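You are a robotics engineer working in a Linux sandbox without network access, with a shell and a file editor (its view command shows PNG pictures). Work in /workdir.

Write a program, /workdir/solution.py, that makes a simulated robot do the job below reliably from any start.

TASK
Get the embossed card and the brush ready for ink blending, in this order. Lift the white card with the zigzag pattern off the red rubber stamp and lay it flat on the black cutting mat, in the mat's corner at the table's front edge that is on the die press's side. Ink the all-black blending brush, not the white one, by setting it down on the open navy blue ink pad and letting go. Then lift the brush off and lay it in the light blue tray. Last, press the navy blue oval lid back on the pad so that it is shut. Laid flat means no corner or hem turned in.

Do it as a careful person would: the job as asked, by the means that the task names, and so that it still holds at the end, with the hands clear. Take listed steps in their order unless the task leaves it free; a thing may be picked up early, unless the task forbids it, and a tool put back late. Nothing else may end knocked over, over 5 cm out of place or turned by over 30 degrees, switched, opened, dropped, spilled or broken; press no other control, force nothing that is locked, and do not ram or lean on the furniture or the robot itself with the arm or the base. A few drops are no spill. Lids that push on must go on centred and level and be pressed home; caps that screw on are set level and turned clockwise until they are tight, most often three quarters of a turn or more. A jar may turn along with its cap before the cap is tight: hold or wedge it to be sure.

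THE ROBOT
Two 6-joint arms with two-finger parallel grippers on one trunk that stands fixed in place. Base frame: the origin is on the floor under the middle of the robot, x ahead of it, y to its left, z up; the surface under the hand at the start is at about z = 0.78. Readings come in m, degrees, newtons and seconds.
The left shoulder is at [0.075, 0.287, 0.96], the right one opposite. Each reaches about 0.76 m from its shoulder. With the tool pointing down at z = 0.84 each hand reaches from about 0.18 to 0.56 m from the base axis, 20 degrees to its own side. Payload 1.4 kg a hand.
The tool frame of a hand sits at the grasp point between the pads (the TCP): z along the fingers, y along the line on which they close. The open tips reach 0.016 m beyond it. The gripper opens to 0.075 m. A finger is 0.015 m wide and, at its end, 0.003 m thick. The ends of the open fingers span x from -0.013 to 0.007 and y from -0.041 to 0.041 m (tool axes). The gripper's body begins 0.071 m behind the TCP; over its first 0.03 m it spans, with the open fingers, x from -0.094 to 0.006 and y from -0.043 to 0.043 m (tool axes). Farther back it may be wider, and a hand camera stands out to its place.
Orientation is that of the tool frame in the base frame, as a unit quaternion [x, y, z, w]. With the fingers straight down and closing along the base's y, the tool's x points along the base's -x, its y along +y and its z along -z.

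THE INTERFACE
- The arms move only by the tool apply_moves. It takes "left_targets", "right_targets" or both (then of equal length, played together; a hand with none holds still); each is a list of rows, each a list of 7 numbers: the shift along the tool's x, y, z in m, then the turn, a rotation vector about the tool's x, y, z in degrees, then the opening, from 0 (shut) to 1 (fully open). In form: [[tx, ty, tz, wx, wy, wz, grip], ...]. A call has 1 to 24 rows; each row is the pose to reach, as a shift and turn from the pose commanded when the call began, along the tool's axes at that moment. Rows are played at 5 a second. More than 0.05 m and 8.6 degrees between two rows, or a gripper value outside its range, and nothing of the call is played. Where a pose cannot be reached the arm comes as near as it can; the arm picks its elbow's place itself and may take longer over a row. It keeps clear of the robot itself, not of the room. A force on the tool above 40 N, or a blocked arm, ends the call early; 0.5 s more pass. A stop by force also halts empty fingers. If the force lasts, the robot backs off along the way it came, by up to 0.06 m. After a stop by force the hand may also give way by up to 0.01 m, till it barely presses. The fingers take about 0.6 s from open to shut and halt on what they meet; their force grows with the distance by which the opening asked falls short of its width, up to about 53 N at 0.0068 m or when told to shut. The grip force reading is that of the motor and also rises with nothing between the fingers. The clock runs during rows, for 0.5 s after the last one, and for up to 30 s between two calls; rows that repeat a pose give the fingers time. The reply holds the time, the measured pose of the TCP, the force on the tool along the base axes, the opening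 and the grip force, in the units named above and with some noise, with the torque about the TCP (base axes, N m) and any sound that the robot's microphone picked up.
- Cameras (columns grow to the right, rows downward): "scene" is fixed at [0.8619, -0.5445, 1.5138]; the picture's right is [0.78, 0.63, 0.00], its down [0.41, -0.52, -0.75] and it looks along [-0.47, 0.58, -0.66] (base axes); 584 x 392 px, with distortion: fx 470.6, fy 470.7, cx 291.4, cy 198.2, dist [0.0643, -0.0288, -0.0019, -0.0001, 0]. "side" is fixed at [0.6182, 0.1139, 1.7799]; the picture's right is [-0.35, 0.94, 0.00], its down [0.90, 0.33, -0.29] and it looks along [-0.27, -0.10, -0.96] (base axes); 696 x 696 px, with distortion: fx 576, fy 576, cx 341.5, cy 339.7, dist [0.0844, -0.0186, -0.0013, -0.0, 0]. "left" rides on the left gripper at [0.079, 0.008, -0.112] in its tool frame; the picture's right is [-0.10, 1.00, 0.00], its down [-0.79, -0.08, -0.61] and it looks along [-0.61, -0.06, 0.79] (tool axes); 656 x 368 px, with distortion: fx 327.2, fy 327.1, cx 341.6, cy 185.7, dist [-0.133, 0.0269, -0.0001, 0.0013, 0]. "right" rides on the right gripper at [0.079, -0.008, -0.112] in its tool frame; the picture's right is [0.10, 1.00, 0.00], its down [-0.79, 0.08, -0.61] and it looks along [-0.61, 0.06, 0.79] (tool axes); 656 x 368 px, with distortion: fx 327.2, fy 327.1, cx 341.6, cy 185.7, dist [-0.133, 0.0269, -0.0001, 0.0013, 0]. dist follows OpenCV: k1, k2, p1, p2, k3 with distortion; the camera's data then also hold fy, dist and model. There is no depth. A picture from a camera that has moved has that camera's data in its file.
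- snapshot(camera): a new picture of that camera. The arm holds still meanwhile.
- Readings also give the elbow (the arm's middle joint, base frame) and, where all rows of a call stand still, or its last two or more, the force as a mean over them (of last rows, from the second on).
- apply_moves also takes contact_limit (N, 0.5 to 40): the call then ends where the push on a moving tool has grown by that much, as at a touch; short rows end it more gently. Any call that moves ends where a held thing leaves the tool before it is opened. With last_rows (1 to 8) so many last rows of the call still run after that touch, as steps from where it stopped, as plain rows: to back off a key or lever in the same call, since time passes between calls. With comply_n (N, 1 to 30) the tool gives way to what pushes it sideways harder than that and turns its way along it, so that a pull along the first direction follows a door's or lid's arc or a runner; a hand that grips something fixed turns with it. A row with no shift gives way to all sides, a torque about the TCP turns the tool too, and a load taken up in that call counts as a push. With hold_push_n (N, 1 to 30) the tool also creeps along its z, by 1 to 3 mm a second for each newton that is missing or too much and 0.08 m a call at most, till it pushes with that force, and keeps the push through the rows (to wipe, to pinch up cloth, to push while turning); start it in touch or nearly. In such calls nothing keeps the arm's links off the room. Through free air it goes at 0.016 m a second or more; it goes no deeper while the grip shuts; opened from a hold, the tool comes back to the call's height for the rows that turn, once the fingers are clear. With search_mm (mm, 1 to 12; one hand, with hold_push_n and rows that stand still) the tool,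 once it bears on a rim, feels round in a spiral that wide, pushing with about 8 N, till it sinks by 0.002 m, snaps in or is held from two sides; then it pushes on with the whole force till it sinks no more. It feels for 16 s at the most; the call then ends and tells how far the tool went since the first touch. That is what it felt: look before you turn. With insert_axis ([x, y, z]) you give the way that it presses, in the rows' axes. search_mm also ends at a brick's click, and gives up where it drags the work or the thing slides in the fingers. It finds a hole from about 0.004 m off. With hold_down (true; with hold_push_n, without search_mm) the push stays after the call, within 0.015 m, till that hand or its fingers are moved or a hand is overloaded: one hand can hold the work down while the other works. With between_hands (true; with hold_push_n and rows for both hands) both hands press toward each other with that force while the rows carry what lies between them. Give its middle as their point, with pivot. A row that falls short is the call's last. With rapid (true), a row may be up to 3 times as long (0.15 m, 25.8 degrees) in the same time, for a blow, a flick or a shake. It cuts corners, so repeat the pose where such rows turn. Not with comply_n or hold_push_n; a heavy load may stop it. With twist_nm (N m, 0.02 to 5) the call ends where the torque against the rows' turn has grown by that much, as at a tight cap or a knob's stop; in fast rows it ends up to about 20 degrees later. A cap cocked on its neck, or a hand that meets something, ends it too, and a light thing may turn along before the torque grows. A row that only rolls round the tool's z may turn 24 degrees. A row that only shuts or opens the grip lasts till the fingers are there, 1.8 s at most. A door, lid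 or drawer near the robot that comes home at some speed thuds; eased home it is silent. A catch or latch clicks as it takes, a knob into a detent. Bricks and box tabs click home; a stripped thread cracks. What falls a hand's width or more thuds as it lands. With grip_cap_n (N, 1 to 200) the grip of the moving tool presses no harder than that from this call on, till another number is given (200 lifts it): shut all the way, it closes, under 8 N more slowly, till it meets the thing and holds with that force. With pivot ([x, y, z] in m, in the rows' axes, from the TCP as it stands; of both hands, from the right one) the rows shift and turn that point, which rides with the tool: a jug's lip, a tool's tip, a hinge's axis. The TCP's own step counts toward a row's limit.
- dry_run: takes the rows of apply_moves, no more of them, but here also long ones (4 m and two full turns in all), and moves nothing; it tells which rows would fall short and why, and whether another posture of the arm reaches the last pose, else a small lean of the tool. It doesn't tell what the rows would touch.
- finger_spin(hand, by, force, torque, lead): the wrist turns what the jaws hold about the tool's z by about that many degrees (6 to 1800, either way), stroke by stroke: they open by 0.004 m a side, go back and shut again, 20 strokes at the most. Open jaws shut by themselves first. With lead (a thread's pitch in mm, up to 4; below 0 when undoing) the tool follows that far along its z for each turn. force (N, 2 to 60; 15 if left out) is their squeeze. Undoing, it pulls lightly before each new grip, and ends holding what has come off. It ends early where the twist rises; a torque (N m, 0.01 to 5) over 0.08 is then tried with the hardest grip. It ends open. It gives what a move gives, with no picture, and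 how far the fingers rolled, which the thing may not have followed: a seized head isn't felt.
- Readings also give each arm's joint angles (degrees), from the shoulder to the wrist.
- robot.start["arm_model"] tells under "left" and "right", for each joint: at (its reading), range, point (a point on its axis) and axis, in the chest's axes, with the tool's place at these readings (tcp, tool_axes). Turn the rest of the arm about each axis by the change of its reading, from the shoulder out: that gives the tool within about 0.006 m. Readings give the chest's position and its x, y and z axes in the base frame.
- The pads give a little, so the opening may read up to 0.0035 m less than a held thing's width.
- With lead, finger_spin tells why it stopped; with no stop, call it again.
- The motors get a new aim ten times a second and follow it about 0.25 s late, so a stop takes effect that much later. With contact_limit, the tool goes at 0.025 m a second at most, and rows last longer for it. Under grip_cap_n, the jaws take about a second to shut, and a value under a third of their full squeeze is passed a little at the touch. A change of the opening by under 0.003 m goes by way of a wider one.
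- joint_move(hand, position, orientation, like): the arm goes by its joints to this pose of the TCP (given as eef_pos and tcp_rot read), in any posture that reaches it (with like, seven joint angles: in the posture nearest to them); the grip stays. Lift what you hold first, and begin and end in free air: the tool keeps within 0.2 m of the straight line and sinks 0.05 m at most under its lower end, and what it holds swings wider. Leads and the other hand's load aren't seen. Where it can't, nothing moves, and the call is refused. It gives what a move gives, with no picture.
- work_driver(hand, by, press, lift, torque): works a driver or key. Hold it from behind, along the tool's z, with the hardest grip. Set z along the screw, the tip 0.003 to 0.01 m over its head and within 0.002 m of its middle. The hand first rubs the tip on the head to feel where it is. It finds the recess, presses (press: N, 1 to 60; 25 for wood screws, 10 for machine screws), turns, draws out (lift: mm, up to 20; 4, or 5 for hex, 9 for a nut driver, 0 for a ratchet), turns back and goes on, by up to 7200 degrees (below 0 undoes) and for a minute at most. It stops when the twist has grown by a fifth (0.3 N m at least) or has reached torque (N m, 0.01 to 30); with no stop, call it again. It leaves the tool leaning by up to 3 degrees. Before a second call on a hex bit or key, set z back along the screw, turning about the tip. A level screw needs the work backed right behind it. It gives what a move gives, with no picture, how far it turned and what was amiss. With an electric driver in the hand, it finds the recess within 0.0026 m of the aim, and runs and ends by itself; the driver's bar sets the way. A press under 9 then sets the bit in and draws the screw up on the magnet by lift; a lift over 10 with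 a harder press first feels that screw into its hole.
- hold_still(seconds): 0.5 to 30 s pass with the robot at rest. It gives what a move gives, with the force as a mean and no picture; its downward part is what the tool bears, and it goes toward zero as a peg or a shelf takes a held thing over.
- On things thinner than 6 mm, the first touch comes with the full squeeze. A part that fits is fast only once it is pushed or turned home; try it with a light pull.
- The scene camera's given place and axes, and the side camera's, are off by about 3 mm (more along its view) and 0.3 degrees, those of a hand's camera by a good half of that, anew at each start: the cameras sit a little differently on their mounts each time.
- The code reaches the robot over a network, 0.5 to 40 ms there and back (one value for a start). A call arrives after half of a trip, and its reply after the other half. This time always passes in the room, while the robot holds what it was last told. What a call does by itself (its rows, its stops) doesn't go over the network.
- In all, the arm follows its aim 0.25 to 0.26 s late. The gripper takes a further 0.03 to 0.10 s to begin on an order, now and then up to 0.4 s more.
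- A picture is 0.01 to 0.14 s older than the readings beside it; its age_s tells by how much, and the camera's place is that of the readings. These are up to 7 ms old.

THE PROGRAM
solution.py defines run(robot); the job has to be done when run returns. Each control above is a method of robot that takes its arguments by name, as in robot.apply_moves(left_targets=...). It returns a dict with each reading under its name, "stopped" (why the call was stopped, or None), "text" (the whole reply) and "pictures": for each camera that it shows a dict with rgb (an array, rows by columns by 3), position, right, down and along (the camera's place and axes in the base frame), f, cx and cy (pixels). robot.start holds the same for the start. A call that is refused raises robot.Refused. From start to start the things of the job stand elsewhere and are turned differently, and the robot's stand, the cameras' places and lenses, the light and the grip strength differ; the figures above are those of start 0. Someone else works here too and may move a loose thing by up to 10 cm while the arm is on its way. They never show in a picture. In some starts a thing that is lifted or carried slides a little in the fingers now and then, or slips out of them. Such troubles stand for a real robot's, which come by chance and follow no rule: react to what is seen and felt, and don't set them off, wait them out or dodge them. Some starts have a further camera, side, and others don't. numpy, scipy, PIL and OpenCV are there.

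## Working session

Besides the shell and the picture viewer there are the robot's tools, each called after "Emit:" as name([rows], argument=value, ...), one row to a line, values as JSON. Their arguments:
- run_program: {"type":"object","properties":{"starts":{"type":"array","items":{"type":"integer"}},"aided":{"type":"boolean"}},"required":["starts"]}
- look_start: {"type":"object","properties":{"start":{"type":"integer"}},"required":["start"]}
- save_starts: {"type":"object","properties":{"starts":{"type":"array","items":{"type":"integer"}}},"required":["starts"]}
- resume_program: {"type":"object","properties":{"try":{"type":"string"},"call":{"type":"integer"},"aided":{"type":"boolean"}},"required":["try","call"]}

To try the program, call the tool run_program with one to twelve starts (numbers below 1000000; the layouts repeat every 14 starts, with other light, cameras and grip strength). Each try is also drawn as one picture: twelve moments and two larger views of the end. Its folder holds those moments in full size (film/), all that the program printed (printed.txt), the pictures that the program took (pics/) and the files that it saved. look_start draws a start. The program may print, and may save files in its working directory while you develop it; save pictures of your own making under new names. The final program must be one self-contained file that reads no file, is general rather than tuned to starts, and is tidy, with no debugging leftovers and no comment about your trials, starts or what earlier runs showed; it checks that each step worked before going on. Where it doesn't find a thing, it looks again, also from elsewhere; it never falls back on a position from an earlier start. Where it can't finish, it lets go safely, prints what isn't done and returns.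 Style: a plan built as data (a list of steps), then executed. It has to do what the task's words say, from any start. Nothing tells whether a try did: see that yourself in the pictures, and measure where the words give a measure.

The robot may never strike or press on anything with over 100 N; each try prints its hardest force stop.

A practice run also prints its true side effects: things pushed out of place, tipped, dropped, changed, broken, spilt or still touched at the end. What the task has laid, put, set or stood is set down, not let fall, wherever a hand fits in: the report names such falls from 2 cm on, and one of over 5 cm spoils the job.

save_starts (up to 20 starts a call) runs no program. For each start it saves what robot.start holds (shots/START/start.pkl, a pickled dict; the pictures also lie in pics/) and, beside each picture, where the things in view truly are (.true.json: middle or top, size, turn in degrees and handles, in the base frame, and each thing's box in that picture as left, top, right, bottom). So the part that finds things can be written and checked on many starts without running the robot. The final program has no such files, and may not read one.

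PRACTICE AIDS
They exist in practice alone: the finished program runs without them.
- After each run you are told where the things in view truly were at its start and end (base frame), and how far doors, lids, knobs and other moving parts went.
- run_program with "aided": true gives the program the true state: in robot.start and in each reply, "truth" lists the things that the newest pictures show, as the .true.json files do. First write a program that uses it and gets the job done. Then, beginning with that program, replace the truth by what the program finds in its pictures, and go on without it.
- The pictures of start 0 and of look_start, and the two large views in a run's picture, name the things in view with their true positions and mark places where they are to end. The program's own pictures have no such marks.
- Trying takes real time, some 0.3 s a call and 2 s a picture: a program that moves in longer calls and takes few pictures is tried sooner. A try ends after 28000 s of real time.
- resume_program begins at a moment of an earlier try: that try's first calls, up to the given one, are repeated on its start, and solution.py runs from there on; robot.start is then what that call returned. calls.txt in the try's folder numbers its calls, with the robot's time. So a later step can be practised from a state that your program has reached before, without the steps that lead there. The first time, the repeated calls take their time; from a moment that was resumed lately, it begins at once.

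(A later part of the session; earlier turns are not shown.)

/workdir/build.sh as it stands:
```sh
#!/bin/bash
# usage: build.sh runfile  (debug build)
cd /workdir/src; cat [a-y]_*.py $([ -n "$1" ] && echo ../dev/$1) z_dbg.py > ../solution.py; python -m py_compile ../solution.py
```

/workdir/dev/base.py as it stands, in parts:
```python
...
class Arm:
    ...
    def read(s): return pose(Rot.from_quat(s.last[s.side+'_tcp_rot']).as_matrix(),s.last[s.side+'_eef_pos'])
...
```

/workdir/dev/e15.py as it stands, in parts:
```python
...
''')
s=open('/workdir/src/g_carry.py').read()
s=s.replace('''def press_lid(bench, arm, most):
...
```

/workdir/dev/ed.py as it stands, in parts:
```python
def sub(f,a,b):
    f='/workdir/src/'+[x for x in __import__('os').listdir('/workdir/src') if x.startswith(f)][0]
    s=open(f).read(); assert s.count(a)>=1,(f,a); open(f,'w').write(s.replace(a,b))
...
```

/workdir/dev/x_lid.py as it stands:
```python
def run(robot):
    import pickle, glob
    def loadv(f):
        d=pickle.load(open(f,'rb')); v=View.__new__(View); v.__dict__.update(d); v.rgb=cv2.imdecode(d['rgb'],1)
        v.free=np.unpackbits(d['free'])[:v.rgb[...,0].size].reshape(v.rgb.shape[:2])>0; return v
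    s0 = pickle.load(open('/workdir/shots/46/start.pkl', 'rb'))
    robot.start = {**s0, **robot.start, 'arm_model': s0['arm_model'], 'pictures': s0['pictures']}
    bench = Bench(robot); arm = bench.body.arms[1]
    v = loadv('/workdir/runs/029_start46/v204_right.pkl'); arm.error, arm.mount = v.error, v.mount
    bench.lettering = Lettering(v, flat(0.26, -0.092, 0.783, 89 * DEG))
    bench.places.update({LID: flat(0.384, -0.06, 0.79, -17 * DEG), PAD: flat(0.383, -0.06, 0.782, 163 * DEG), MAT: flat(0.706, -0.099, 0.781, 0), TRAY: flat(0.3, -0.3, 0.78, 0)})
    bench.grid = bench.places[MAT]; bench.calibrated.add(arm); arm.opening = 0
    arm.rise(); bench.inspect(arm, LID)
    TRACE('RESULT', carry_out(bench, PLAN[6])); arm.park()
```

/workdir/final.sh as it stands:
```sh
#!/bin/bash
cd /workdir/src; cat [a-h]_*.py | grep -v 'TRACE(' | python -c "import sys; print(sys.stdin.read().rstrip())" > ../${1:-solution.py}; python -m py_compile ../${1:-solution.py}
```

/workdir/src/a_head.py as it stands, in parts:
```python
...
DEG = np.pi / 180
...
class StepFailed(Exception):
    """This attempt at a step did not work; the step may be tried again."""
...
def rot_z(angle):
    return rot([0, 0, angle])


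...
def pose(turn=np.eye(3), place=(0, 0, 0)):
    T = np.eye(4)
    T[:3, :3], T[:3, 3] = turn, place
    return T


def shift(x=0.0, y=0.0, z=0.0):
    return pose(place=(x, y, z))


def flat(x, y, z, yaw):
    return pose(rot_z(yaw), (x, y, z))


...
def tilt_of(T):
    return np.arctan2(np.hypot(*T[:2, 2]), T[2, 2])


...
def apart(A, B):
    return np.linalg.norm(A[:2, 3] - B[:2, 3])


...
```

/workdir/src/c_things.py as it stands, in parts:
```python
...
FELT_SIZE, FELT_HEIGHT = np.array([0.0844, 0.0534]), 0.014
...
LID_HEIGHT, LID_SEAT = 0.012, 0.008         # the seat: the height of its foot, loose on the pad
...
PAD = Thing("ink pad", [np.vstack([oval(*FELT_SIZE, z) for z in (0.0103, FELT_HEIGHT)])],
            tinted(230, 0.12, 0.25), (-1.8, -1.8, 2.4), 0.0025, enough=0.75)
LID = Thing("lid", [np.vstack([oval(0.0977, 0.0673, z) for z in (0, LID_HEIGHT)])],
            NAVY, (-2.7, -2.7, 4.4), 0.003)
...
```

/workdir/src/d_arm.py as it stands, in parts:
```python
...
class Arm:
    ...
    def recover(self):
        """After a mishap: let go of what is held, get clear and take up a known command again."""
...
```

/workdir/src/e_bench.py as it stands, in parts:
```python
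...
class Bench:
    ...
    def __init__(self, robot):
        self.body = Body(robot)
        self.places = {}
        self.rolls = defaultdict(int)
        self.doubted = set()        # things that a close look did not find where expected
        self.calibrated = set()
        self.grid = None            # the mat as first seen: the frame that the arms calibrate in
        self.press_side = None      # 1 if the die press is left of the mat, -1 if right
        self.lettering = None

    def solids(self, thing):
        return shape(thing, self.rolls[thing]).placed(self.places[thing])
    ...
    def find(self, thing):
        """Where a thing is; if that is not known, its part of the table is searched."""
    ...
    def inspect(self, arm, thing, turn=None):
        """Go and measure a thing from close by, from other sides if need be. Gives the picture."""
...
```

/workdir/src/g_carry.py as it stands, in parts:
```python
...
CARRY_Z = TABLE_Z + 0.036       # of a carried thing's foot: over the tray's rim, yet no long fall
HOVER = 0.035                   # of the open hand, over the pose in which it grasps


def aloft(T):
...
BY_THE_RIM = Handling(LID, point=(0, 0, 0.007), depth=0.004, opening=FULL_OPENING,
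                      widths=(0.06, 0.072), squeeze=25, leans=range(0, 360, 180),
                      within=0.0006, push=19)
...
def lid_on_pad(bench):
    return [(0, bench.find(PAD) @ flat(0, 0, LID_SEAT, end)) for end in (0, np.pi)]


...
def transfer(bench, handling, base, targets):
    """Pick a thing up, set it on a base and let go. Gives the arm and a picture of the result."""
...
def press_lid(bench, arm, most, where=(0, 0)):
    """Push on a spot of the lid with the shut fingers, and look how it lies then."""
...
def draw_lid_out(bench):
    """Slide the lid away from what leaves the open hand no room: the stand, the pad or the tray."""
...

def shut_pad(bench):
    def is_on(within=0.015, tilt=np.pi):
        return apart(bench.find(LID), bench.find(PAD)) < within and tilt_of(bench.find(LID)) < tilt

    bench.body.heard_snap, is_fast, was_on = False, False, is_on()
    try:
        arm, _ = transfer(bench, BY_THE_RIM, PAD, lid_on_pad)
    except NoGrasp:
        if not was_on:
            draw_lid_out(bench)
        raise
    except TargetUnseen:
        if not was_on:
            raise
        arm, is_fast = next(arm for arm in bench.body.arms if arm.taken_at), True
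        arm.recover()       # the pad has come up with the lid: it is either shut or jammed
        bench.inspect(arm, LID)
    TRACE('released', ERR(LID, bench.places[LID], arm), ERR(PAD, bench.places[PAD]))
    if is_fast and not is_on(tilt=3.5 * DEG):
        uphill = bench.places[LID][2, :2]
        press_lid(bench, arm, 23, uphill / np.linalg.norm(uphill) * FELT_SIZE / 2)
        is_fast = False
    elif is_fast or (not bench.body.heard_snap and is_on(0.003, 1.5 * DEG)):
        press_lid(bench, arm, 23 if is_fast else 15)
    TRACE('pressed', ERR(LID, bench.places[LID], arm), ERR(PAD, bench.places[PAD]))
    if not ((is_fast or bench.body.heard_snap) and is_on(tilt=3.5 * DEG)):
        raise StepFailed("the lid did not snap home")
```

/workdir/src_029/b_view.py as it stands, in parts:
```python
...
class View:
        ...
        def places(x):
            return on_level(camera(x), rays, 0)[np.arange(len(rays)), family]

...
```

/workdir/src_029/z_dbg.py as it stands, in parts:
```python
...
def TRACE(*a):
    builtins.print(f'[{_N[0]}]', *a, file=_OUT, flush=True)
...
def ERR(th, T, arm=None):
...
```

```bash
cd /workdir/dev; cp ../src_029/d_arm.py ../src/d_arm.py; cat > e17.py <<'EOF'
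from ed import *
sub('e_', '''        self.lettering = None
''', '''        self.lettering = None
        self.lid_aim = np.zeros(2)  # off the pad's middle, to make up for how the lid missed before
''')
sub('g_', '''    return [(0, bench.find(PAD) @ flat(0, 0, LID_SEAT, end)) for end in (0, np.pi)]
''', '''    seat = shift(*bench.lid_aim, LID_SEAT) @ bench.find(PAD)
    return [(0, seat @ pose(rot_z(end))) for end in (0, np.pi)]
''')
s=open('/workdir/src/g_carry.py').read()
s=s[:s.index('def shut_pad')]+'''def lid_is_on(bench, within=0.015, tilt=np.pi):
    return apart(bench.find(LID), bench.find(PAD)) < within and tilt_of(bench.find(LID)) < tilt


def set_lid_on(bench):
    """Set the lid on the pad, or set it anew. Gives the arm, and whether the lid was stuck fast."""
    was_on = lid_is_on(bench)
    try:
        return transfer(bench, BY_THE_RIM, PAD, lid_on_pad)[0], False
    except NoGrasp:
        if not was_on:
            draw_lid_out(bench)
        raise
    except TargetUnseen:
        if not was_on:
            raise
    arm = next(arm for arm in bench.body.arms if arm.taken_at)
    arm.recover()       # the pad has come up with the lid
    bench.inspect(arm, LID)
    return arm, True


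def shut_pad(bench):
    bench.body.heard_snap = False
    arm, is_fast = set_lid_on(bench)
    TRACE('released', is_fast, ERR(LID, bench.places[LID], arm), ERR(PAD, bench.places[PAD]))
    lid = bench.places[LID]
    uphill = rot_z(np.arctan2(lid[2, 1], lid[2, 0]))[:2, 0]
    is_jammed = is_fast and tilt_of(lid) > COCKED
    if is_fast:
        press_lid(bench, arm, 23, is_jammed * uphill * FELT_SIZE / 2)
    elif not bench.body.heard_snap and lid_is_on(bench, 0.003, COCKED / 2):
        press_lid(bench, arm, 15)
    elif not bench.body.heard_snap:
        bench.lid_aim += 0.0012 * lid[:2, :2] @ uphill      # it dips on the side that overhangs
    TRACE('pressed', ERR(LID, bench.places[LID], arm), ERR(PAD, bench.places[PAD]))
    is_home = bench.body.heard_snap or (is_fast and not is_jammed)
    if not (is_home and lid_is_on(bench, tilt=COCKED)):
        raise StepFailed("the lid did not snap home")


'''
s=s.replace('''HOVER = 0.035                   # of the open hand, over the pose in which it grasps
''','''HOVER = 0.035                   # of the open hand, over the pose in which it grasps
COCKED = 3.5 * DEG              # a lid that leans more than this is not shut
''')
open('/workdir/src/g_carry.py','w').write(s)
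EOF
python e17.py; sed -i 's/flat(0.3, -0.3, 0.78, 0)/flat(0.3, -0.373, 0.78, 158 * DEG)/' x_lid.py; cd ..; ./build.sh x_lid.py
```

```text
(no output)
```

Emit:
resume_program(try="029_start46", call=352, aided=true)

```text
start 46: the program ran to its end; ended at 670 s after 239 calls; force stops 0; side effects: none; picture: runs/034_start46/film.png
truly, at the start (base frame, m): zigzag card middle [0.742, 0.069, 0.789], its own corners [[0.654, 0.069, 0.789], [0.72, -0.016, 0.788], [0.831, 0.07, 0.789], [0.764, 0.155, 0.789]], 100% lying open; near left corner of the cutting mat top [0.555, 0.105, 0.782], turned -90.0 degrees; blending brush middle [0.377, 0.118, 0.792], turned -15.0 degrees; ink pad middle [0.379, -0.069, 0.787], turned -16.0 degrees; powder tray top [0.302, -0.375, 0.783], turned 159.0 degrees; ink pad lid middle [0.26, -0.1, 0.786], turned -90.0 degrees; heat tool switch middle [0.517, -0.178, 0.838], slid to 0.0 (shut 0.0, open 0.01); powder tray middle [0.302, -0.375, 0.791], turned 159.0 degrees; heat tool middle [0.546, -0.122, 0.808], turned 62.0 degrees; heat tool stand middle [0.543, -0.129, 0.793], turned to -0.0 degrees (shut 0.0, open 80.0); clear press plate middle [0.485, 0.318, 0.781], turned -88.0 degrees
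truly, at the end (base frame, m): zigzag card middle [0.556, 0.111, 0.783], its own corners [[0.502, 0.041, 0.783], [0.61, 0.041, 0.783], [0.611, 0.181, 0.783], [0.503, 0.181, 0.783]], 100% lying open; near left corner of the cutting mat top [0.556, 0.104, 0.782], turned -90.0 degrees; blending brush middle [0.301, -0.377, 0.796], turned -175.0 degrees; ink pad middle [0.38, -0.073, 0.787], turned -17.0 degrees; powder tray top [0.302, -0.375, 0.783], turned 159.0 degrees; powder tray middle [0.302, -0.375, 0.791], turned 159.0 degrees; heatproof tile middle [0.508, -0.505, 0.783], turned -90.0 degrees; clear press plate middle [0.485, 0.318, 0.781], turned -88.0 degrees; card offcut middle [0.54, 0.448, 0.78], its own corners [[0.491, 0.448, 0.78], [0.497, 0.425, 0.78], [0.589, 0.448, 0.78], [0.583, 0.471, 0.78]], 100% lying open; heat tool cord middle [0.495, -0.691, 0.785]
truly, parts that move: heat tool switch slides from 0 (shut) to 10 (open) mm: 0 at the start, 0 to 0 on the way, 0 at the end; heat tool stand turns from 0 (shut) to 80 (open) degrees: -0 at the start, -0 to -0 on the way, -0 at the end
Trying to press the lid on the ink pad: the lid did not snap home
Trying to press the lid on the ink pad: the lid did not snap home
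Trying to press the lid on the ink pad: the lid did not snap home
```

```bash
cd /workdir; grep -E 'released|pressed|heard|RESULT|FAILED' runs/034_start46/out.txt | cut -c1-170 | head -30
```

```text
[63] released False at [ 0.382 -0.063  0.792] -17 ERR [-0.   7.3  2.8] -0.7 tilt 10/10 at [ 0.381 -0.063  0.782] 163 ERR [1.2 9.8 1.8] 1.0 tilt 0/0
[64] pressed at [ 0.382 -0.063  0.792] -17 ERR [-0.   7.3  2.8] -0.7 tilt 10/10 at [ 0.381 -0.063  0.782] 163 ERR [1.2 9.8 1.8] 1.0 tilt 0/0
[64] FAILED the lid did not snap home
[122] released False at [ 0.381 -0.065  0.792] -18 ERR [-0.5  7.1  3.5] -0.8 tilt 5/6 at [ 0.377 -0.067  0.782] 163 ERR [-2.3  6.9  1.8] -0.2 tilt 0/0
[123] pressed at [ 0.381 -0.065  0.792] -18 ERR [-0.5  7.1  3.5] -0.8 tilt 5/6 at [ 0.377 -0.067  0.782] 163 ERR [-2.3  6.9  1.8] -0.2 tilt 0/0
[123] FAILED the lid did not snap home
[180] released False at [ 0.38  -0.067  0.792] -17 ERR [-0.7  6.2  2.9] -0.3 tilt 3/2 at [ 0.378 -0.068  0.782] 163 ERR [-0.4  6.4  1.9] -0.0 tilt 0/0
[181] pressed at [ 0.38  -0.067  0.792] -17 ERR [-0.7  6.2  2.9] -0.3 tilt 3/2 at [ 0.378 -0.068  0.782] 163 ERR [-0.4  6.4  1.9] -0.0 tilt 0/0
[181] FAILED the lid did not snap home
[229] REPLY 656.9 ['heard: snap']
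[237] released False at [ 0.38  -0.066  0.789] -16 ERR [-0.4  6.9  3.2] -0.1 tilt 1/0 at [ 0.377 -0.068  0.782] 163 ERR [-2.9  4.8  1.7] 0.4 tilt 0/0
[238] pressed at [ 0.38  -0.066  0.789] -16 ERR [-0.4  6.9  3.2] -0.1 tilt 1/0 at [ 0.377 -0.068  0.782] 163 ERR [-2.9  4.8  1.7] 0.4 tilt 0/0
[238] RESULT True
```

```bash
cd /workdir; ./final.sh /tmp/f.py 2>/dev/null; ./final.sh dev/f.py; python dev/lint.py dev/f.py; awk 'length>100' dev/f.py; ./build.sh
```

```text
undefined set()
```

Emit:
run_program(starts=[43,46,48,49,51,53,55,56], aided=true)

```text
start 43: the program ran to its end; ended at 340 s after 255 calls; force stops 0; side effects: none; picture: runs/035_start43/film.png
truly, at the start (base frame, m): zigzag card middle [0.742, 0.069, 0.789], its own corners [[0.654, 0.069, 0.789], [0.72, -0.016, 0.788], [0.831, 0.07, 0.789], [0.764, 0.155, 0.789]], 100% lying open; near left corner of the cutting mat top [0.555, 0.105, 0.782], turned -90.0 degrees; blending brush middle [0.245, 0.132, 0.792], turned -43.0 degrees; ink pad middle [0.401, -0.035, 0.787], turned 96.0 degrees; powder tray top [0.332, -0.323, 0.783], turned -167.0 degrees; ink pad lid middle [0.26, -0.1, 0.786], turned -90.0 degrees; heat tool switch middle [0.517, -0.178, 0.838], slid to 0.0 (shut 0.0, open 0.01); powder tray middle [0.332, -0.323, 0.791], turned -167.0 degrees; heat tool middle [0.546, -0.122, 0.808], turned 62.0 degrees; heat tool stand middle [0.543, -0.129, 0.793], turned to -0.0 degrees (shut 0.0, open 80.0); clear press plate middle [0.485, 0.318, 0.781], turned -88.0 degrees; opal powder jar middle [0.675, -0.218, 0.799], turned -152.0 degrees; card offcut middle [0.54, 0.448, 0.78], its own corners [[0.491, 0.448, 0.78], [0.497, 0.425, 0.78], [0.589,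 0.448, 0.78], [0.583, 0.471, 0.78]], 100% lying open; graph paper middle [0.702, -0.128, 0.783], its own corners [[0.63, 0.024, 0.783], [0.574, -0.237, 0.783], [0.774, -0.28, 0.783], [0.83, -0.019, 0.783]], 100% lying open
truly, at the end (base frame, m): zigzag card middle [0.556, 0.107, 0.783], its own corners [[0.5, 0.039, 0.783], [0.608, 0.035, 0.783], [0.612, 0.175, 0.783], [0.505, 0.179, 0.783]], 100% lying open; near left corner of the cutting mat top [0.556, 0.105, 0.782], turned -90.0 degrees; blending brush middle [0.334, -0.321, 0.796], turned -141.0 degrees; ink pad middle [0.402, -0.038, 0.787], turned 95.0 degrees; powder tray top [0.33, -0.321, 0.783], turned -167.0 degrees; powder tray middle [0.33, -0.321, 0.791], turned -167.0 degrees; heatproof tile middle [0.508, -0.505, 0.783], turned -90.0 degrees; clear press plate middle [0.485, 0.318, 0.781], turned -88.0 degrees; card offcut middle [0.54, 0.448, 0.78], its own corners [[0.491, 0.448, 0.78], [0.497, 0.425, 0.78], [0.589, 0.448, 0.78], [0.583, 0.471, 0.78]], 100% lying open; heat tool cord middle [0.495, -0.691, 0.785]
truly, parts that move: heat tool switch slides from 0 (shut) to 10 (open) mm: 0 at the start, 0 to 0 on the way, 0 at the end; heat tool stand turns from 0 (shut) to 80 (open) degrees: -0 at the start, -0 to -0 on the way, -0 at the end; die press crank turns from 0 (shut) to 1432 (open) degrees: 0 at the start, 0 to 0 on the way, 0 at the end; press bed slides from 0 (shut) to 270 (open) mm: 0 at the start, 0 to 0 on the way, 0 at the end
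Trying to lay the brush in the tray: the black brush is not under the hand
Trying to lay the brush in the tray: the black brush needs another grasp than was planned
Trying to lay the brush in the tray: the right arm did not get there (stopped in row 13 (right hand): the held thing left the tool; the commanded pose is now the measured one)
All done.

start 46: the program ran to its end; ended at 312 s after 243 calls; force stops 0; side effects: none; picture: runs/035_start46/film.png
truly, at the start (base frame, m): zigzag card middle [0.742, 0.069, 0.789], its own corners [[0.654, 0.069, 0.789], [0.72, -0.016, 0.788], [0.831, 0.07, 0.789], [0.764, 0.155, 0.789]], 100% lying open; near left corner of the cutting mat top [0.555, 0.105, 0.782], turned -90.0 degrees; blending brush middle [0.377, 0.118, 0.792], turned -15.0 degrees; ink pad middle [0.379, -0.069, 0.787], turned -16.0 degrees; powder tray top [0.302, -0.375, 0.783], turned 159.0 degrees; ink pad lid middle [0.26, -0.1, 0.786], turned -90.0 degrees; heat tool switch middle [0.517, -0.178, 0.838], slid to 0.0 (shut 0.0, open 0.01); powder tray middle [0.302, -0.375, 0.791], turned 159.0 degrees; heat tool middle [0.546, -0.122, 0.808], turned 62.0 degrees; heat tool stand middle [0.543, -0.129, 0.793], turned to -0.0 degrees (shut 0.0, open 80.0); clear press plate middle [0.485, 0.318, 0.781], turned -88.0 degrees
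truly, at the end (base frame, m): zigzag card middle [0.556, 0.111, 0.783], its own corners [[0.502, 0.04, 0.783], [0.61, 0.041, 0.783], [0.609, 0.181, 0.783], [0.501, 0.18, 0.783]], 100% lying open; near left corner of the cutting mat top [0.556, 0.104, 0.782], turned -90.0 degrees; blending brush middle [0.301, -0.377, 0.796], turned -175.0 degrees; ink pad middle [0.379, -0.069, 0.787], turned -16.0 degrees; powder tray top [0.302, -0.375, 0.783], turned 159.0 degrees; powder tray middle [0.302, -0.375, 0.791], turned 159.0 degrees; heatproof tile middle [0.508, -0.505, 0.783], turned -90.0 degrees; clear press plate middle [0.485, 0.318, 0.781], turned -88.0 degrees; card offcut middle [0.54, 0.448, 0.78], its own corners [[0.491, 0.448, 0.78], [0.497, 0.425, 0.78], [0.589, 0.448, 0.78], [0.583, 0.471, 0.78]], 100% lying open; heat tool cord middle [0.495, -0.691, 0.785]
truly, parts that move: heat tool switch slides from 0 (shut) to 10 (open) mm: 0 at the start, 0 to 0 on the way, 0 at the end; heat tool stand turns from 0 (shut) to 80 (open) degrees: -0 at the start, -0 to -0 on the way, -0 at the end; press bed slides from 0 (shut) to 270 (open) mm: 0 at the start, 0 to 0 on the way, 0 at the end; die press crank turns from 0 (shut) to 1432 (open) degrees: 0 at the start, 0 to 0 on the way, 0 at the end
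All done.

start 48: the program ran to its end; ended at 293 s after 237 calls; force stops 0; side effects: none; picture: runs/035_start48/film.png
truly, at the start (base frame, m): zigzag card middle [0.742, 0.069, 0.789], its own corners [[0.654, 0.069, 0.789], [0.72, -0.016, 0.788], [0.831, 0.07, 0.789], [0.764, 0.155, 0.789]], 100% lying open; near left corner of the cutting mat top [0.555, 0.105, 0.782], turned -90.0 degrees; blending brush middle [0.256, 0.149, 0.792], turned 39.0 degrees; ink pad middle [0.37, -0.126, 0.787], turned -96.0 degrees; powder tray top [0.298, -0.382, 0.783], turned 11.0 degrees; ink pad lid middle [0.26, -0.1, 0.786], turned -90.0 degrees; heat tool switch middle [0.517, -0.178, 0.838], slid to 0.0 (shut 0.0, open 0.01); heat tool middle [0.546, -0.122, 0.808], turned 62.0 degrees; heat tool stand middle [0.543, -0.129, 0.793], turned to -0.0 degrees (shut 0.0, open 80.0); powder tray middle [0.298, -0.382, 0.791], turned 11.0 degrees; clear press plate middle [0.485, 0.318, 0.781], turned -88.0 degrees; opal powder jar middle [0.675, -0.218, 0.799], turned -152.0 degrees
truly, at the end (base frame, m): zigzag card middle [0.556, 0.109, 0.783], its own corners [[0.5, 0.041, 0.783], [0.608, 0.037, 0.783], [0.612, 0.177, 0.783], [0.504, 0.181, 0.783]], 100% lying open; near left corner of the cutting mat top [0.555, 0.105, 0.782], turned -90.0 degrees; blending brush middle [0.296, -0.381, 0.796], turned 38.0 degrees; ink pad middle [0.37, -0.127, 0.787], turned -96.0 degrees; powder tray top [0.298, -0.382, 0.783], turned 11.0 degrees; powder tray middle [0.298, -0.382, 0.791], turned 11.0 degrees; heatproof tile middle [0.508, -0.505, 0.783], turned -90.0 degrees; clear press plate middle [0.485, 0.318, 0.781], turned -88.0 degrees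; card offcut middle [0.54, 0.448, 0.78], its own corners [[0.491, 0.448, 0.78], [0.497, 0.425, 0.78], [0.589, 0.448, 0.78], [0.583, 0.471, 0.78]], 100% lying open; ink pad lid middle [0.37, -0.127, 0.792], turned -96.0 degrees; heat tool cord middle [0.495, -0.691, 0.785]
truly, parts that move: heat tool switch slides from 0 (shut) to 10 (open) mm: 0 at the start, 0 to 0 on the way, 0 at the end; heat tool stand turns from 0 (shut) to 80 (open) degrees: -0 at the start, -0 to -0 on the way, -0 at the end; press bed slides from 0 (shut) to 270 (open) mm: 0 at the start, 0 to 0 on the way, 0 at the end; die press crank turns from 0 (shut) to 1432 (open) degrees: 0 at the start, 0 to 0 on the way, 0 at the end
All done.

start 49: the program ran to its end; ended at 308 s after 234 calls; force stops 0; side effects: none; picture: runs/035_start49/film.png
truly, at the start (base frame, m): zigzag card middle [0.742, 0.069, 0.789], its own corners [[0.654, 0.069, 0.789], [0.72, -0.016, 0.788], [0.831, 0.07, 0.789], [0.764, 0.155, 0.789]], 100% lying open; near left corner of the cutting mat top [0.555, 0.105, 0.782], turned -90.0 degrees; blending brush middle [0.337, 0.12, 0.792], turned 169.0 degrees; ink pad middle [0.381, -0.006, 0.787], turned -3.0 degrees; powder tray top [0.301, -0.413, 0.783], turned -23.0 degrees; ink pad lid middle [0.26, -0.1, 0.786], turned -90.0 degrees; heat tool switch middle [0.517, -0.178, 0.838], slid to 0.0 (shut 0.0, open 0.01); heat tool middle [0.546, -0.122, 0.808], turned 62.0 degrees; heat tool stand middle [0.543, -0.129, 0.793], turned to -0.0 degrees (shut 0.0, open 80.0); powder tray middle [0.301, -0.413, 0.791], turned -23.0 degrees; clear press plate middle [0.485, 0.318, 0.781], turned -88.0 degrees; opal powder jar middle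 [0.675, -0.218, 0.799], turned -152.0 degrees; graph paper middle [0.702, -0.128, 0.783], its own corners [[0.63, 0.024, 0.783], [0.574, -0.237, 0.783], [0.774, -0.28, 0.783], [0.83, -0.019, 0.783]], 100% lying open; cutting mat middle [0.706, -0.102, 0.781], turned -90.0 degrees
truly, at the end (base frame, m): zigzag card middle [0.555, 0.11, 0.783], its own corners [[0.503, 0.039, 0.784], [0.611, 0.041, 0.784], [0.608, 0.181, 0.783], [0.5, 0.178, 0.783]], 100% lying open; near left corner of the cutting mat top [0.556, 0.105, 0.782], turned -90.0 degrees; blending brush middle [0.304, -0.413, 0.796], turned 4.0 degrees; ink pad middle [0.381, -0.002, 0.787], turned -4.0 degrees; powder tray top [0.301, -0.413, 0.783], turned -23.0 degrees; powder tray middle [0.301, -0.413, 0.791], turned -23.0 degrees; heatproof tile middle [0.508, -0.505, 0.783], turned -90.0 degrees; clear press plate middle [0.485, 0.318, 0.781], turned -88.0 degrees; card offcut middle [0.54, 0.448, 0.78], its own corners [[0.491, 0.448, 0.78], [0.497, 0.425, 0.78], [0.589, 0.448, 0.78], [0.583, 0.471, 0.78]], 100% lying open; heat tool cord middle [0.495, -0.691, 0.785]
truly, parts that move: heat tool switch slides from 0 (shut) to 10 (open) mm: 0 at the start, 0 to 0 on the way, 0 at the end; heat tool stand turns from 0 (shut) to 80 (open) degrees: -0 at the start, -0 to -0 on the way, -0 at the end; press bed slides from 0 (shut) to 270 (open) mm: 0 at the start, 0 to 0 on the way, 0 at the end; die press crank turns from 0 (shut) to 1432 (open) degrees: 0 at the start, 0 to 0 on the way, 0 at the end
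All done.

start 51: the program ran to its end; ended at 304 s after 229 calls; force stops 0; side effects: none; picture: runs/035_start51/film.png
truly, at the start (base frame, m): zigzag card middle [0.742, 0.069, 0.789], its own corners [[0.654, 0.069, 0.789], [0.72, -0.016, 0.788], [0.831, 0.07, 0.789], [0.764, 0.155, 0.789]], 100% lying open; near left corner of the cutting mat top [0.555, 0.105, 0.782], turned -90.0 degrees; blending brush middle [0.388, 0.194, 0.792], turned -177.0 degrees; ink pad middle [0.368, -0.088, 0.787], turned -162.0 degrees; powder tray top [0.314, -0.334, 0.783], turned 59.0 degrees; ink pad lid middle [0.26, -0.1, 0.786], turned -90.0 degrees; heat tool switch middle [0.517, -0.178, 0.838], slid to 0.0 (shut 0.0, open 0.01); powder tray middle [0.314, -0.334, 0.791], turned 59.0 degrees; heat tool middle [0.546, -0.122, 0.808], turned 62.0 degrees; heat tool stand middle [0.543, -0.129, 0.793], turned to -0.0 degrees (shut 0.0, open 80.0); clear press plate middle [0.485, 0.318, 0.781], turned -88.0 degrees; opal powder jar middle [0.675, -0.218, 0.799], turned -152.0 degrees; graph paper middle [0.702, -0.128, 0.783], its own corners [[0.63, 0.024, 0.783], [0.574, -0.237, 0.783], [0.774, -0.28, 0.783], [0.83, -0.019, 0.783]], 100% lying open
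truly, at the end (base frame, m): zigzag card middle [0.559, 0.11, 0.783], its own corners [[0.506, 0.04, 0.784], [0.614, 0.041, 0.785], [0.613, 0.181, 0.783], [0.505, 0.18, 0.783]], 100% lying open; near left corner of the cutting mat top [0.555, 0.105, 0.782], turned -90.0 degrees; blending brush middle [0.31, -0.334, 0.796], turned 86.0 degrees; ink pad middle [0.37, -0.087, 0.787], turned -163.0 degrees; powder tray top [0.314, -0.334, 0.783], turned 59.0 degrees; powder tray middle [0.314, -0.334, 0.791], turned 59.0 degrees; heatproof tile middle [0.508, -0.505, 0.783], turned -90.0 degrees; clear press plate middle [0.485, 0.318, 0.781], turned -88.0 degrees; card offcut middle [0.54, 0.448, 0.78], its own corners [[0.491, 0.448, 0.78], [0.497, 0.425, 0.78], [0.589, 0.448, 0.78], [0.583, 0.471, 0.78]], 100% lying open; heat tool cord middle [0.495, -0.691, 0.785]
truly, parts that move: heat tool switch slides from 0 (shut) to 10 (open) mm: 0 at the start, 0 to 0 on the way, 0 at the end; heat tool stand turns from 0 (shut) to 80 (open) degrees: -0 at the start, -0 to -0 on the way, -0 at the end; press bed slides from 0 (shut) to 270 (open) mm: 0 at the start, 0 to 0 on the way, 0 at the end; die press crank turns from 0 (shut) to 1432 (open) degrees: 0 at the start, 0 to 0 on the way, 0 at the end
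All done.

start 53: the program ran to its end; ended at 360 s after 286 calls; force stops 0; side effects: none; picture: runs/035_start53/film.png
truly, at the start (base frame, m): zigzag card middle [0.742, 0.069, 0.789], its own corners [[0.654, 0.069, 0.789], [0.72, -0.016, 0.788], [0.831, 0.07, 0.789], [0.764, 0.155, 0.789]], 100% lying open; near left corner of the cutting mat top [0.555, 0.105, 0.782], turned -90.0 degrees; blending brush middle [0.343, 0.177, 0.792], turned -162.0 degrees; ink pad middle [0.377, -0.055, 0.787], turned 120.0 degrees; powder tray top [0.346, -0.294, 0.783], turned -175.0 degrees; ink pad lid middle [0.26, -0.1, 0.786], turned -90.0 degrees; heat tool switch middle [0.517, -0.178, 0.838], slid to 0.0 (shut 0.0, open 0.01); powder tray middle [0.346, -0.294, 0.791], turned -175.0 degrees; heat tool middle [0.546, -0.122, 0.808], turned 62.0 degrees; heat tool stand middle [0.543, -0.129, 0.793], turned to -0.0 degrees (shut 0.0, open 80.0); clear press plate middle [0.485, 0.318, 0.781], turned -88.0 degrees; opal powder jar middle [0.675, -0.218, 0.799], turned -152.0 degrees; graph paper middle [0.702, -0.128, 0.783], its own corners [[0.63, 0.024, 0.783], [0.574, -0.237, 0.783], [0.774, -0.28, 0.783], [0.83, -0.019, 0.783]], 100% lying open; card offcut middle [0.54, 0.448, 0.78], its own corners [[0.491, 0.448, 0.78], [0.497, 0.425, 0.78], [0.589, 0.448, 0.78], [0.583, 0.471, 0.78]], 100% lying open; cutting mat middle [0.706, -0.102, 0.781], turned -90.0 degrees
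truly, at the end (base frame, m): zigzag card middle [0.563, 0.109, 0.783], its own corners [[0.512, 0.036, 0.784], [0.62, 0.041, 0.784], [0.614, 0.181, 0.783], [0.506, 0.176, 0.783]], 100% lying open; near left corner of the cutting mat top [0.557, 0.104, 0.782], turned -90.0 degrees; blending brush middle [0.345, -0.295, 0.796], turned -149.0 degrees; ink pad middle [0.371, -0.058, 0.787], turned 118.0 degrees; powder tray top [0.346, -0.294, 0.783], turned -175.0 degrees; powder tray middle [0.346, -0.294, 0.791], turned -175.0 degrees; heatproof tile middle [0.508, -0.505, 0.783], turned -90.0 degrees; clear press plate middle [0.485, 0.318, 0.781], turned -88.0 degrees; card offcut middle [0.54, 0.448, 0.78], its own corners [[0.491, 0.448, 0.78], [0.497, 0.425, 0.78], [0.589, 0.448, 0.78], [0.583, 0.471, 0.78]], 100% lying open; heat tool cord middle [0.496, -0.691, 0.785]
truly, parts that move: heat tool switch slides from 0 (shut) to 10 (open) mm: 0 at the start, 0 to 0 on the way, 0 at the end; heat tool stand turns from 0 (shut) to 80 (open) degrees: -0 at the start, -0 to -0 on the way, -0 at the end; die press crank turns from 0 (shut) to 1432 (open) degrees: 0 at the start, 0 to 0 on the way, 0 at the end; press bed slides from 0 (shut) to 270 (open) mm: 0 at the start, 0 to 0 on the way, 0 at the end
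Trying to press the lid on the ink pad: the lid did not snap home
All done.

start 55: the program ran to its end; ended at 327 s after 240 calls; force stops 0; side effects: none; picture: runs/035_start55/film.png
truly, at the start (base frame, m): zigzag card middle [0.742, 0.069, 0.789], its own corners [[0.654, 0.069, 0.789], [0.72, -0.016, 0.788], [0.831, 0.07, 0.789], [0.764, 0.155, 0.789]], 100% lying open; near left corner of the cutting mat top [0.555, 0.105, 0.782], turned -90.0 degrees; blending brush middle [0.332, 0.039, 0.792], turned 176.0 degrees; ink pad middle [0.39, -0.067, 0.787], turned 116.0 degrees; powder tray top [0.289, -0.332, 0.783], turned -130.0 degrees; ink pad lid middle [0.26, -0.1, 0.786], turned -90.0 degrees; powder tray middle [0.289, -0.332, 0.791], turned -130.0 degrees; heat tool switch middle [0.517, -0.178, 0.838], slid to 0.0 (shut 0.0, open 0.01); heat tool middle [0.546, -0.122, 0.808], turned 62.0 degrees; heat tool stand middle [0.543, -0.129, 0.793], turned to -0.0 degrees (shut 0.0, open 80.0); clear press plate middle [0.485, 0.318, 0.781], turned -88.0 degrees; opal powder jar middle [0.675, -0.218, 0.799], turned -152.0 degrees; card offcut middle [0.54, 0.448, 0.78], its own corners [[0.491, 0.448, 0.78], [0.497, 0.425, 0.78], [0.589, 0.448, 0.78], [0.583, 0.471, 0.78]], 100% lying open
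truly, at the end (base frame, m): zigzag card middle [0.56, 0.108, 0.783], its own corners [[0.505, 0.04, 0.784], [0.613, 0.037, 0.785], [0.616, 0.177, 0.783], [0.508, 0.18, 0.783]], 100% lying open; near left corner of the cutting mat top [0.555, 0.105, 0.782], turned -90.0 degrees; blending brush middle [0.289, -0.328, 0.796], turned 77.0 degrees; ink pad middle [0.392, -0.067, 0.787], turned 115.0 degrees; powder tray top [0.289, -0.332, 0.783], turned -130.0 degrees; powder tray middle [0.289, -0.332, 0.791], turned -130.0 degrees; heatproof tile middle [0.508, -0.505, 0.783], turned -90.0 degrees; clear press plate middle [0.485, 0.318, 0.781], turned -88.0 degrees; card offcut middle [0.54, 0.448, 0.78], its own corners [[0.491, 0.448, 0.78], [0.497, 0.425, 0.78], [0.589, 0.448, 0.78], [0.583, 0.471, 0.78]], 100% lying open; heat tool cord middle [0.495, -0.691, 0.785]
truly, parts that move: heat tool switch slides from 0 (shut) to 10 (open) mm: 0 at the start, 0 to 0 on the way, 0 at the end; heat tool stand turns from 0 (shut) to 80 (open) degrees: -0 at the start, -0 to -0 on the way, -0 at the end; die press crank turns from 0 (shut) to 1432 (open) degrees: 0 at the start, 0 to 0 on the way, 0 at the end; press bed slides from 0 (shut) to 270 (open) mm: 0 at the start, 0 to 0 on the way, 0 at the end
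Trying to set the black brush down on the ink pad: the black brush is not under the hand
Trying to set the black brush down on the ink pad: the black brush needs another grasp than was planned
All done.

start 56: the program ran to its end; ended at 311 s after 236 calls; force stops 0; side effects: none; picture: runs/035_start56/film.png
truly, at the start (base frame, m): zigzag card middle [0.742, 0.069, 0.789], its own corners [[0.654, 0.069, 0.789], [0.72, -0.016, 0.788], [0.831, 0.07, 0.789], [0.764, 0.155, 0.789]], 100% lying open; near left corner of the cutting mat top [0.555, 0.105, 0.782], turned -90.0 degrees; blending brush middle [0.287, 0.129, 0.792], turned 76.0 degrees; ink pad middle [0.389, -0.036, 0.787], turned -116.0 degrees; powder tray top [0.257, -0.319, 0.783], turned -98.0 degrees; ink pad lid middle [0.26, -0.1, 0.786], turned -90.0 degrees; heat tool switch middle [0.517, -0.178, 0.838], slid to 0.0 (shut 0.0, open 0.01); powder tray middle [0.257, -0.319, 0.791], turned -98.0 degrees; heat tool middle [0.546, -0.122, 0.808], turned 62.0 degrees; heat tool stand middle [0.543, -0.129, 0.793], turned to -0.0 degrees (shut 0.0, open 80.0); clear press plate middle [0.485, 0.318, 0.781], turned -88.0 degrees; opal powder jar middle [0.675, -0.218, 0.799], turned -152.0 degrees; graph paper middle [0.702, -0.128, 0.783], its own corners [[0.63, 0.024, 0.783], [0.574, -0.237, 0.783], [0.774, -0.28, 0.783], [0.83, -0.019, 0.783]], 100% lying open; cutting mat middle [0.706, -0.102, 0.781], turned -90.0 degrees
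truly, at the end (base frame, m): zigzag card middle [0.558, 0.107, 0.783], its own corners [[0.505, 0.037, 0.783], [0.613, 0.038, 0.783], [0.611, 0.178, 0.783], [0.503, 0.177, 0.783]], 100% lying open; near left corner of the cutting mat top [0.556, 0.105, 0.782], turned -90.0 degrees; blending brush middle [0.258, -0.319, 0.796], turned 110.0 degrees; ink pad middle [0.389, -0.035, 0.787], turned -115.0 degrees; powder tray top [0.257, -0.319, 0.783], turned -98.0 degrees; powder tray middle [0.257, -0.319, 0.791], turned -98.0 degrees; heatproof tile middle [0.508, -0.505, 0.783], turned -90.0 degrees; clear press plate middle [0.485, 0.318, 0.781], turned -88.0 degrees; card offcut middle [0.54, 0.448, 0.78], its own corners [[0.491, 0.448, 0.78], [0.497, 0.425, 0.78], [0.589, 0.448, 0.78], [0.583, 0.471, 0.78]], 100% lying open; heat tool cord middle [0.495, -0.691, 0.785]
truly, parts that move: heat tool switch slides from 0 (shut) to 10 (open) mm: 0 at the start, 0 to 0 on the way, 0 at the end; heat tool stand turns from 0 (shut) to 80 (open) degrees: -0 at the start, -0 to -0 on the way, -0 at the end; die press crank turns from 0 (shut) to 1432 (open) degrees: 0 at the start, 0 to 0 on the way, 0 at the end; press bed slides from 0 (shut) to 270 (open) mm: 0 at the start, 0 to 0 on the way, 0 at the end
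All done.
```

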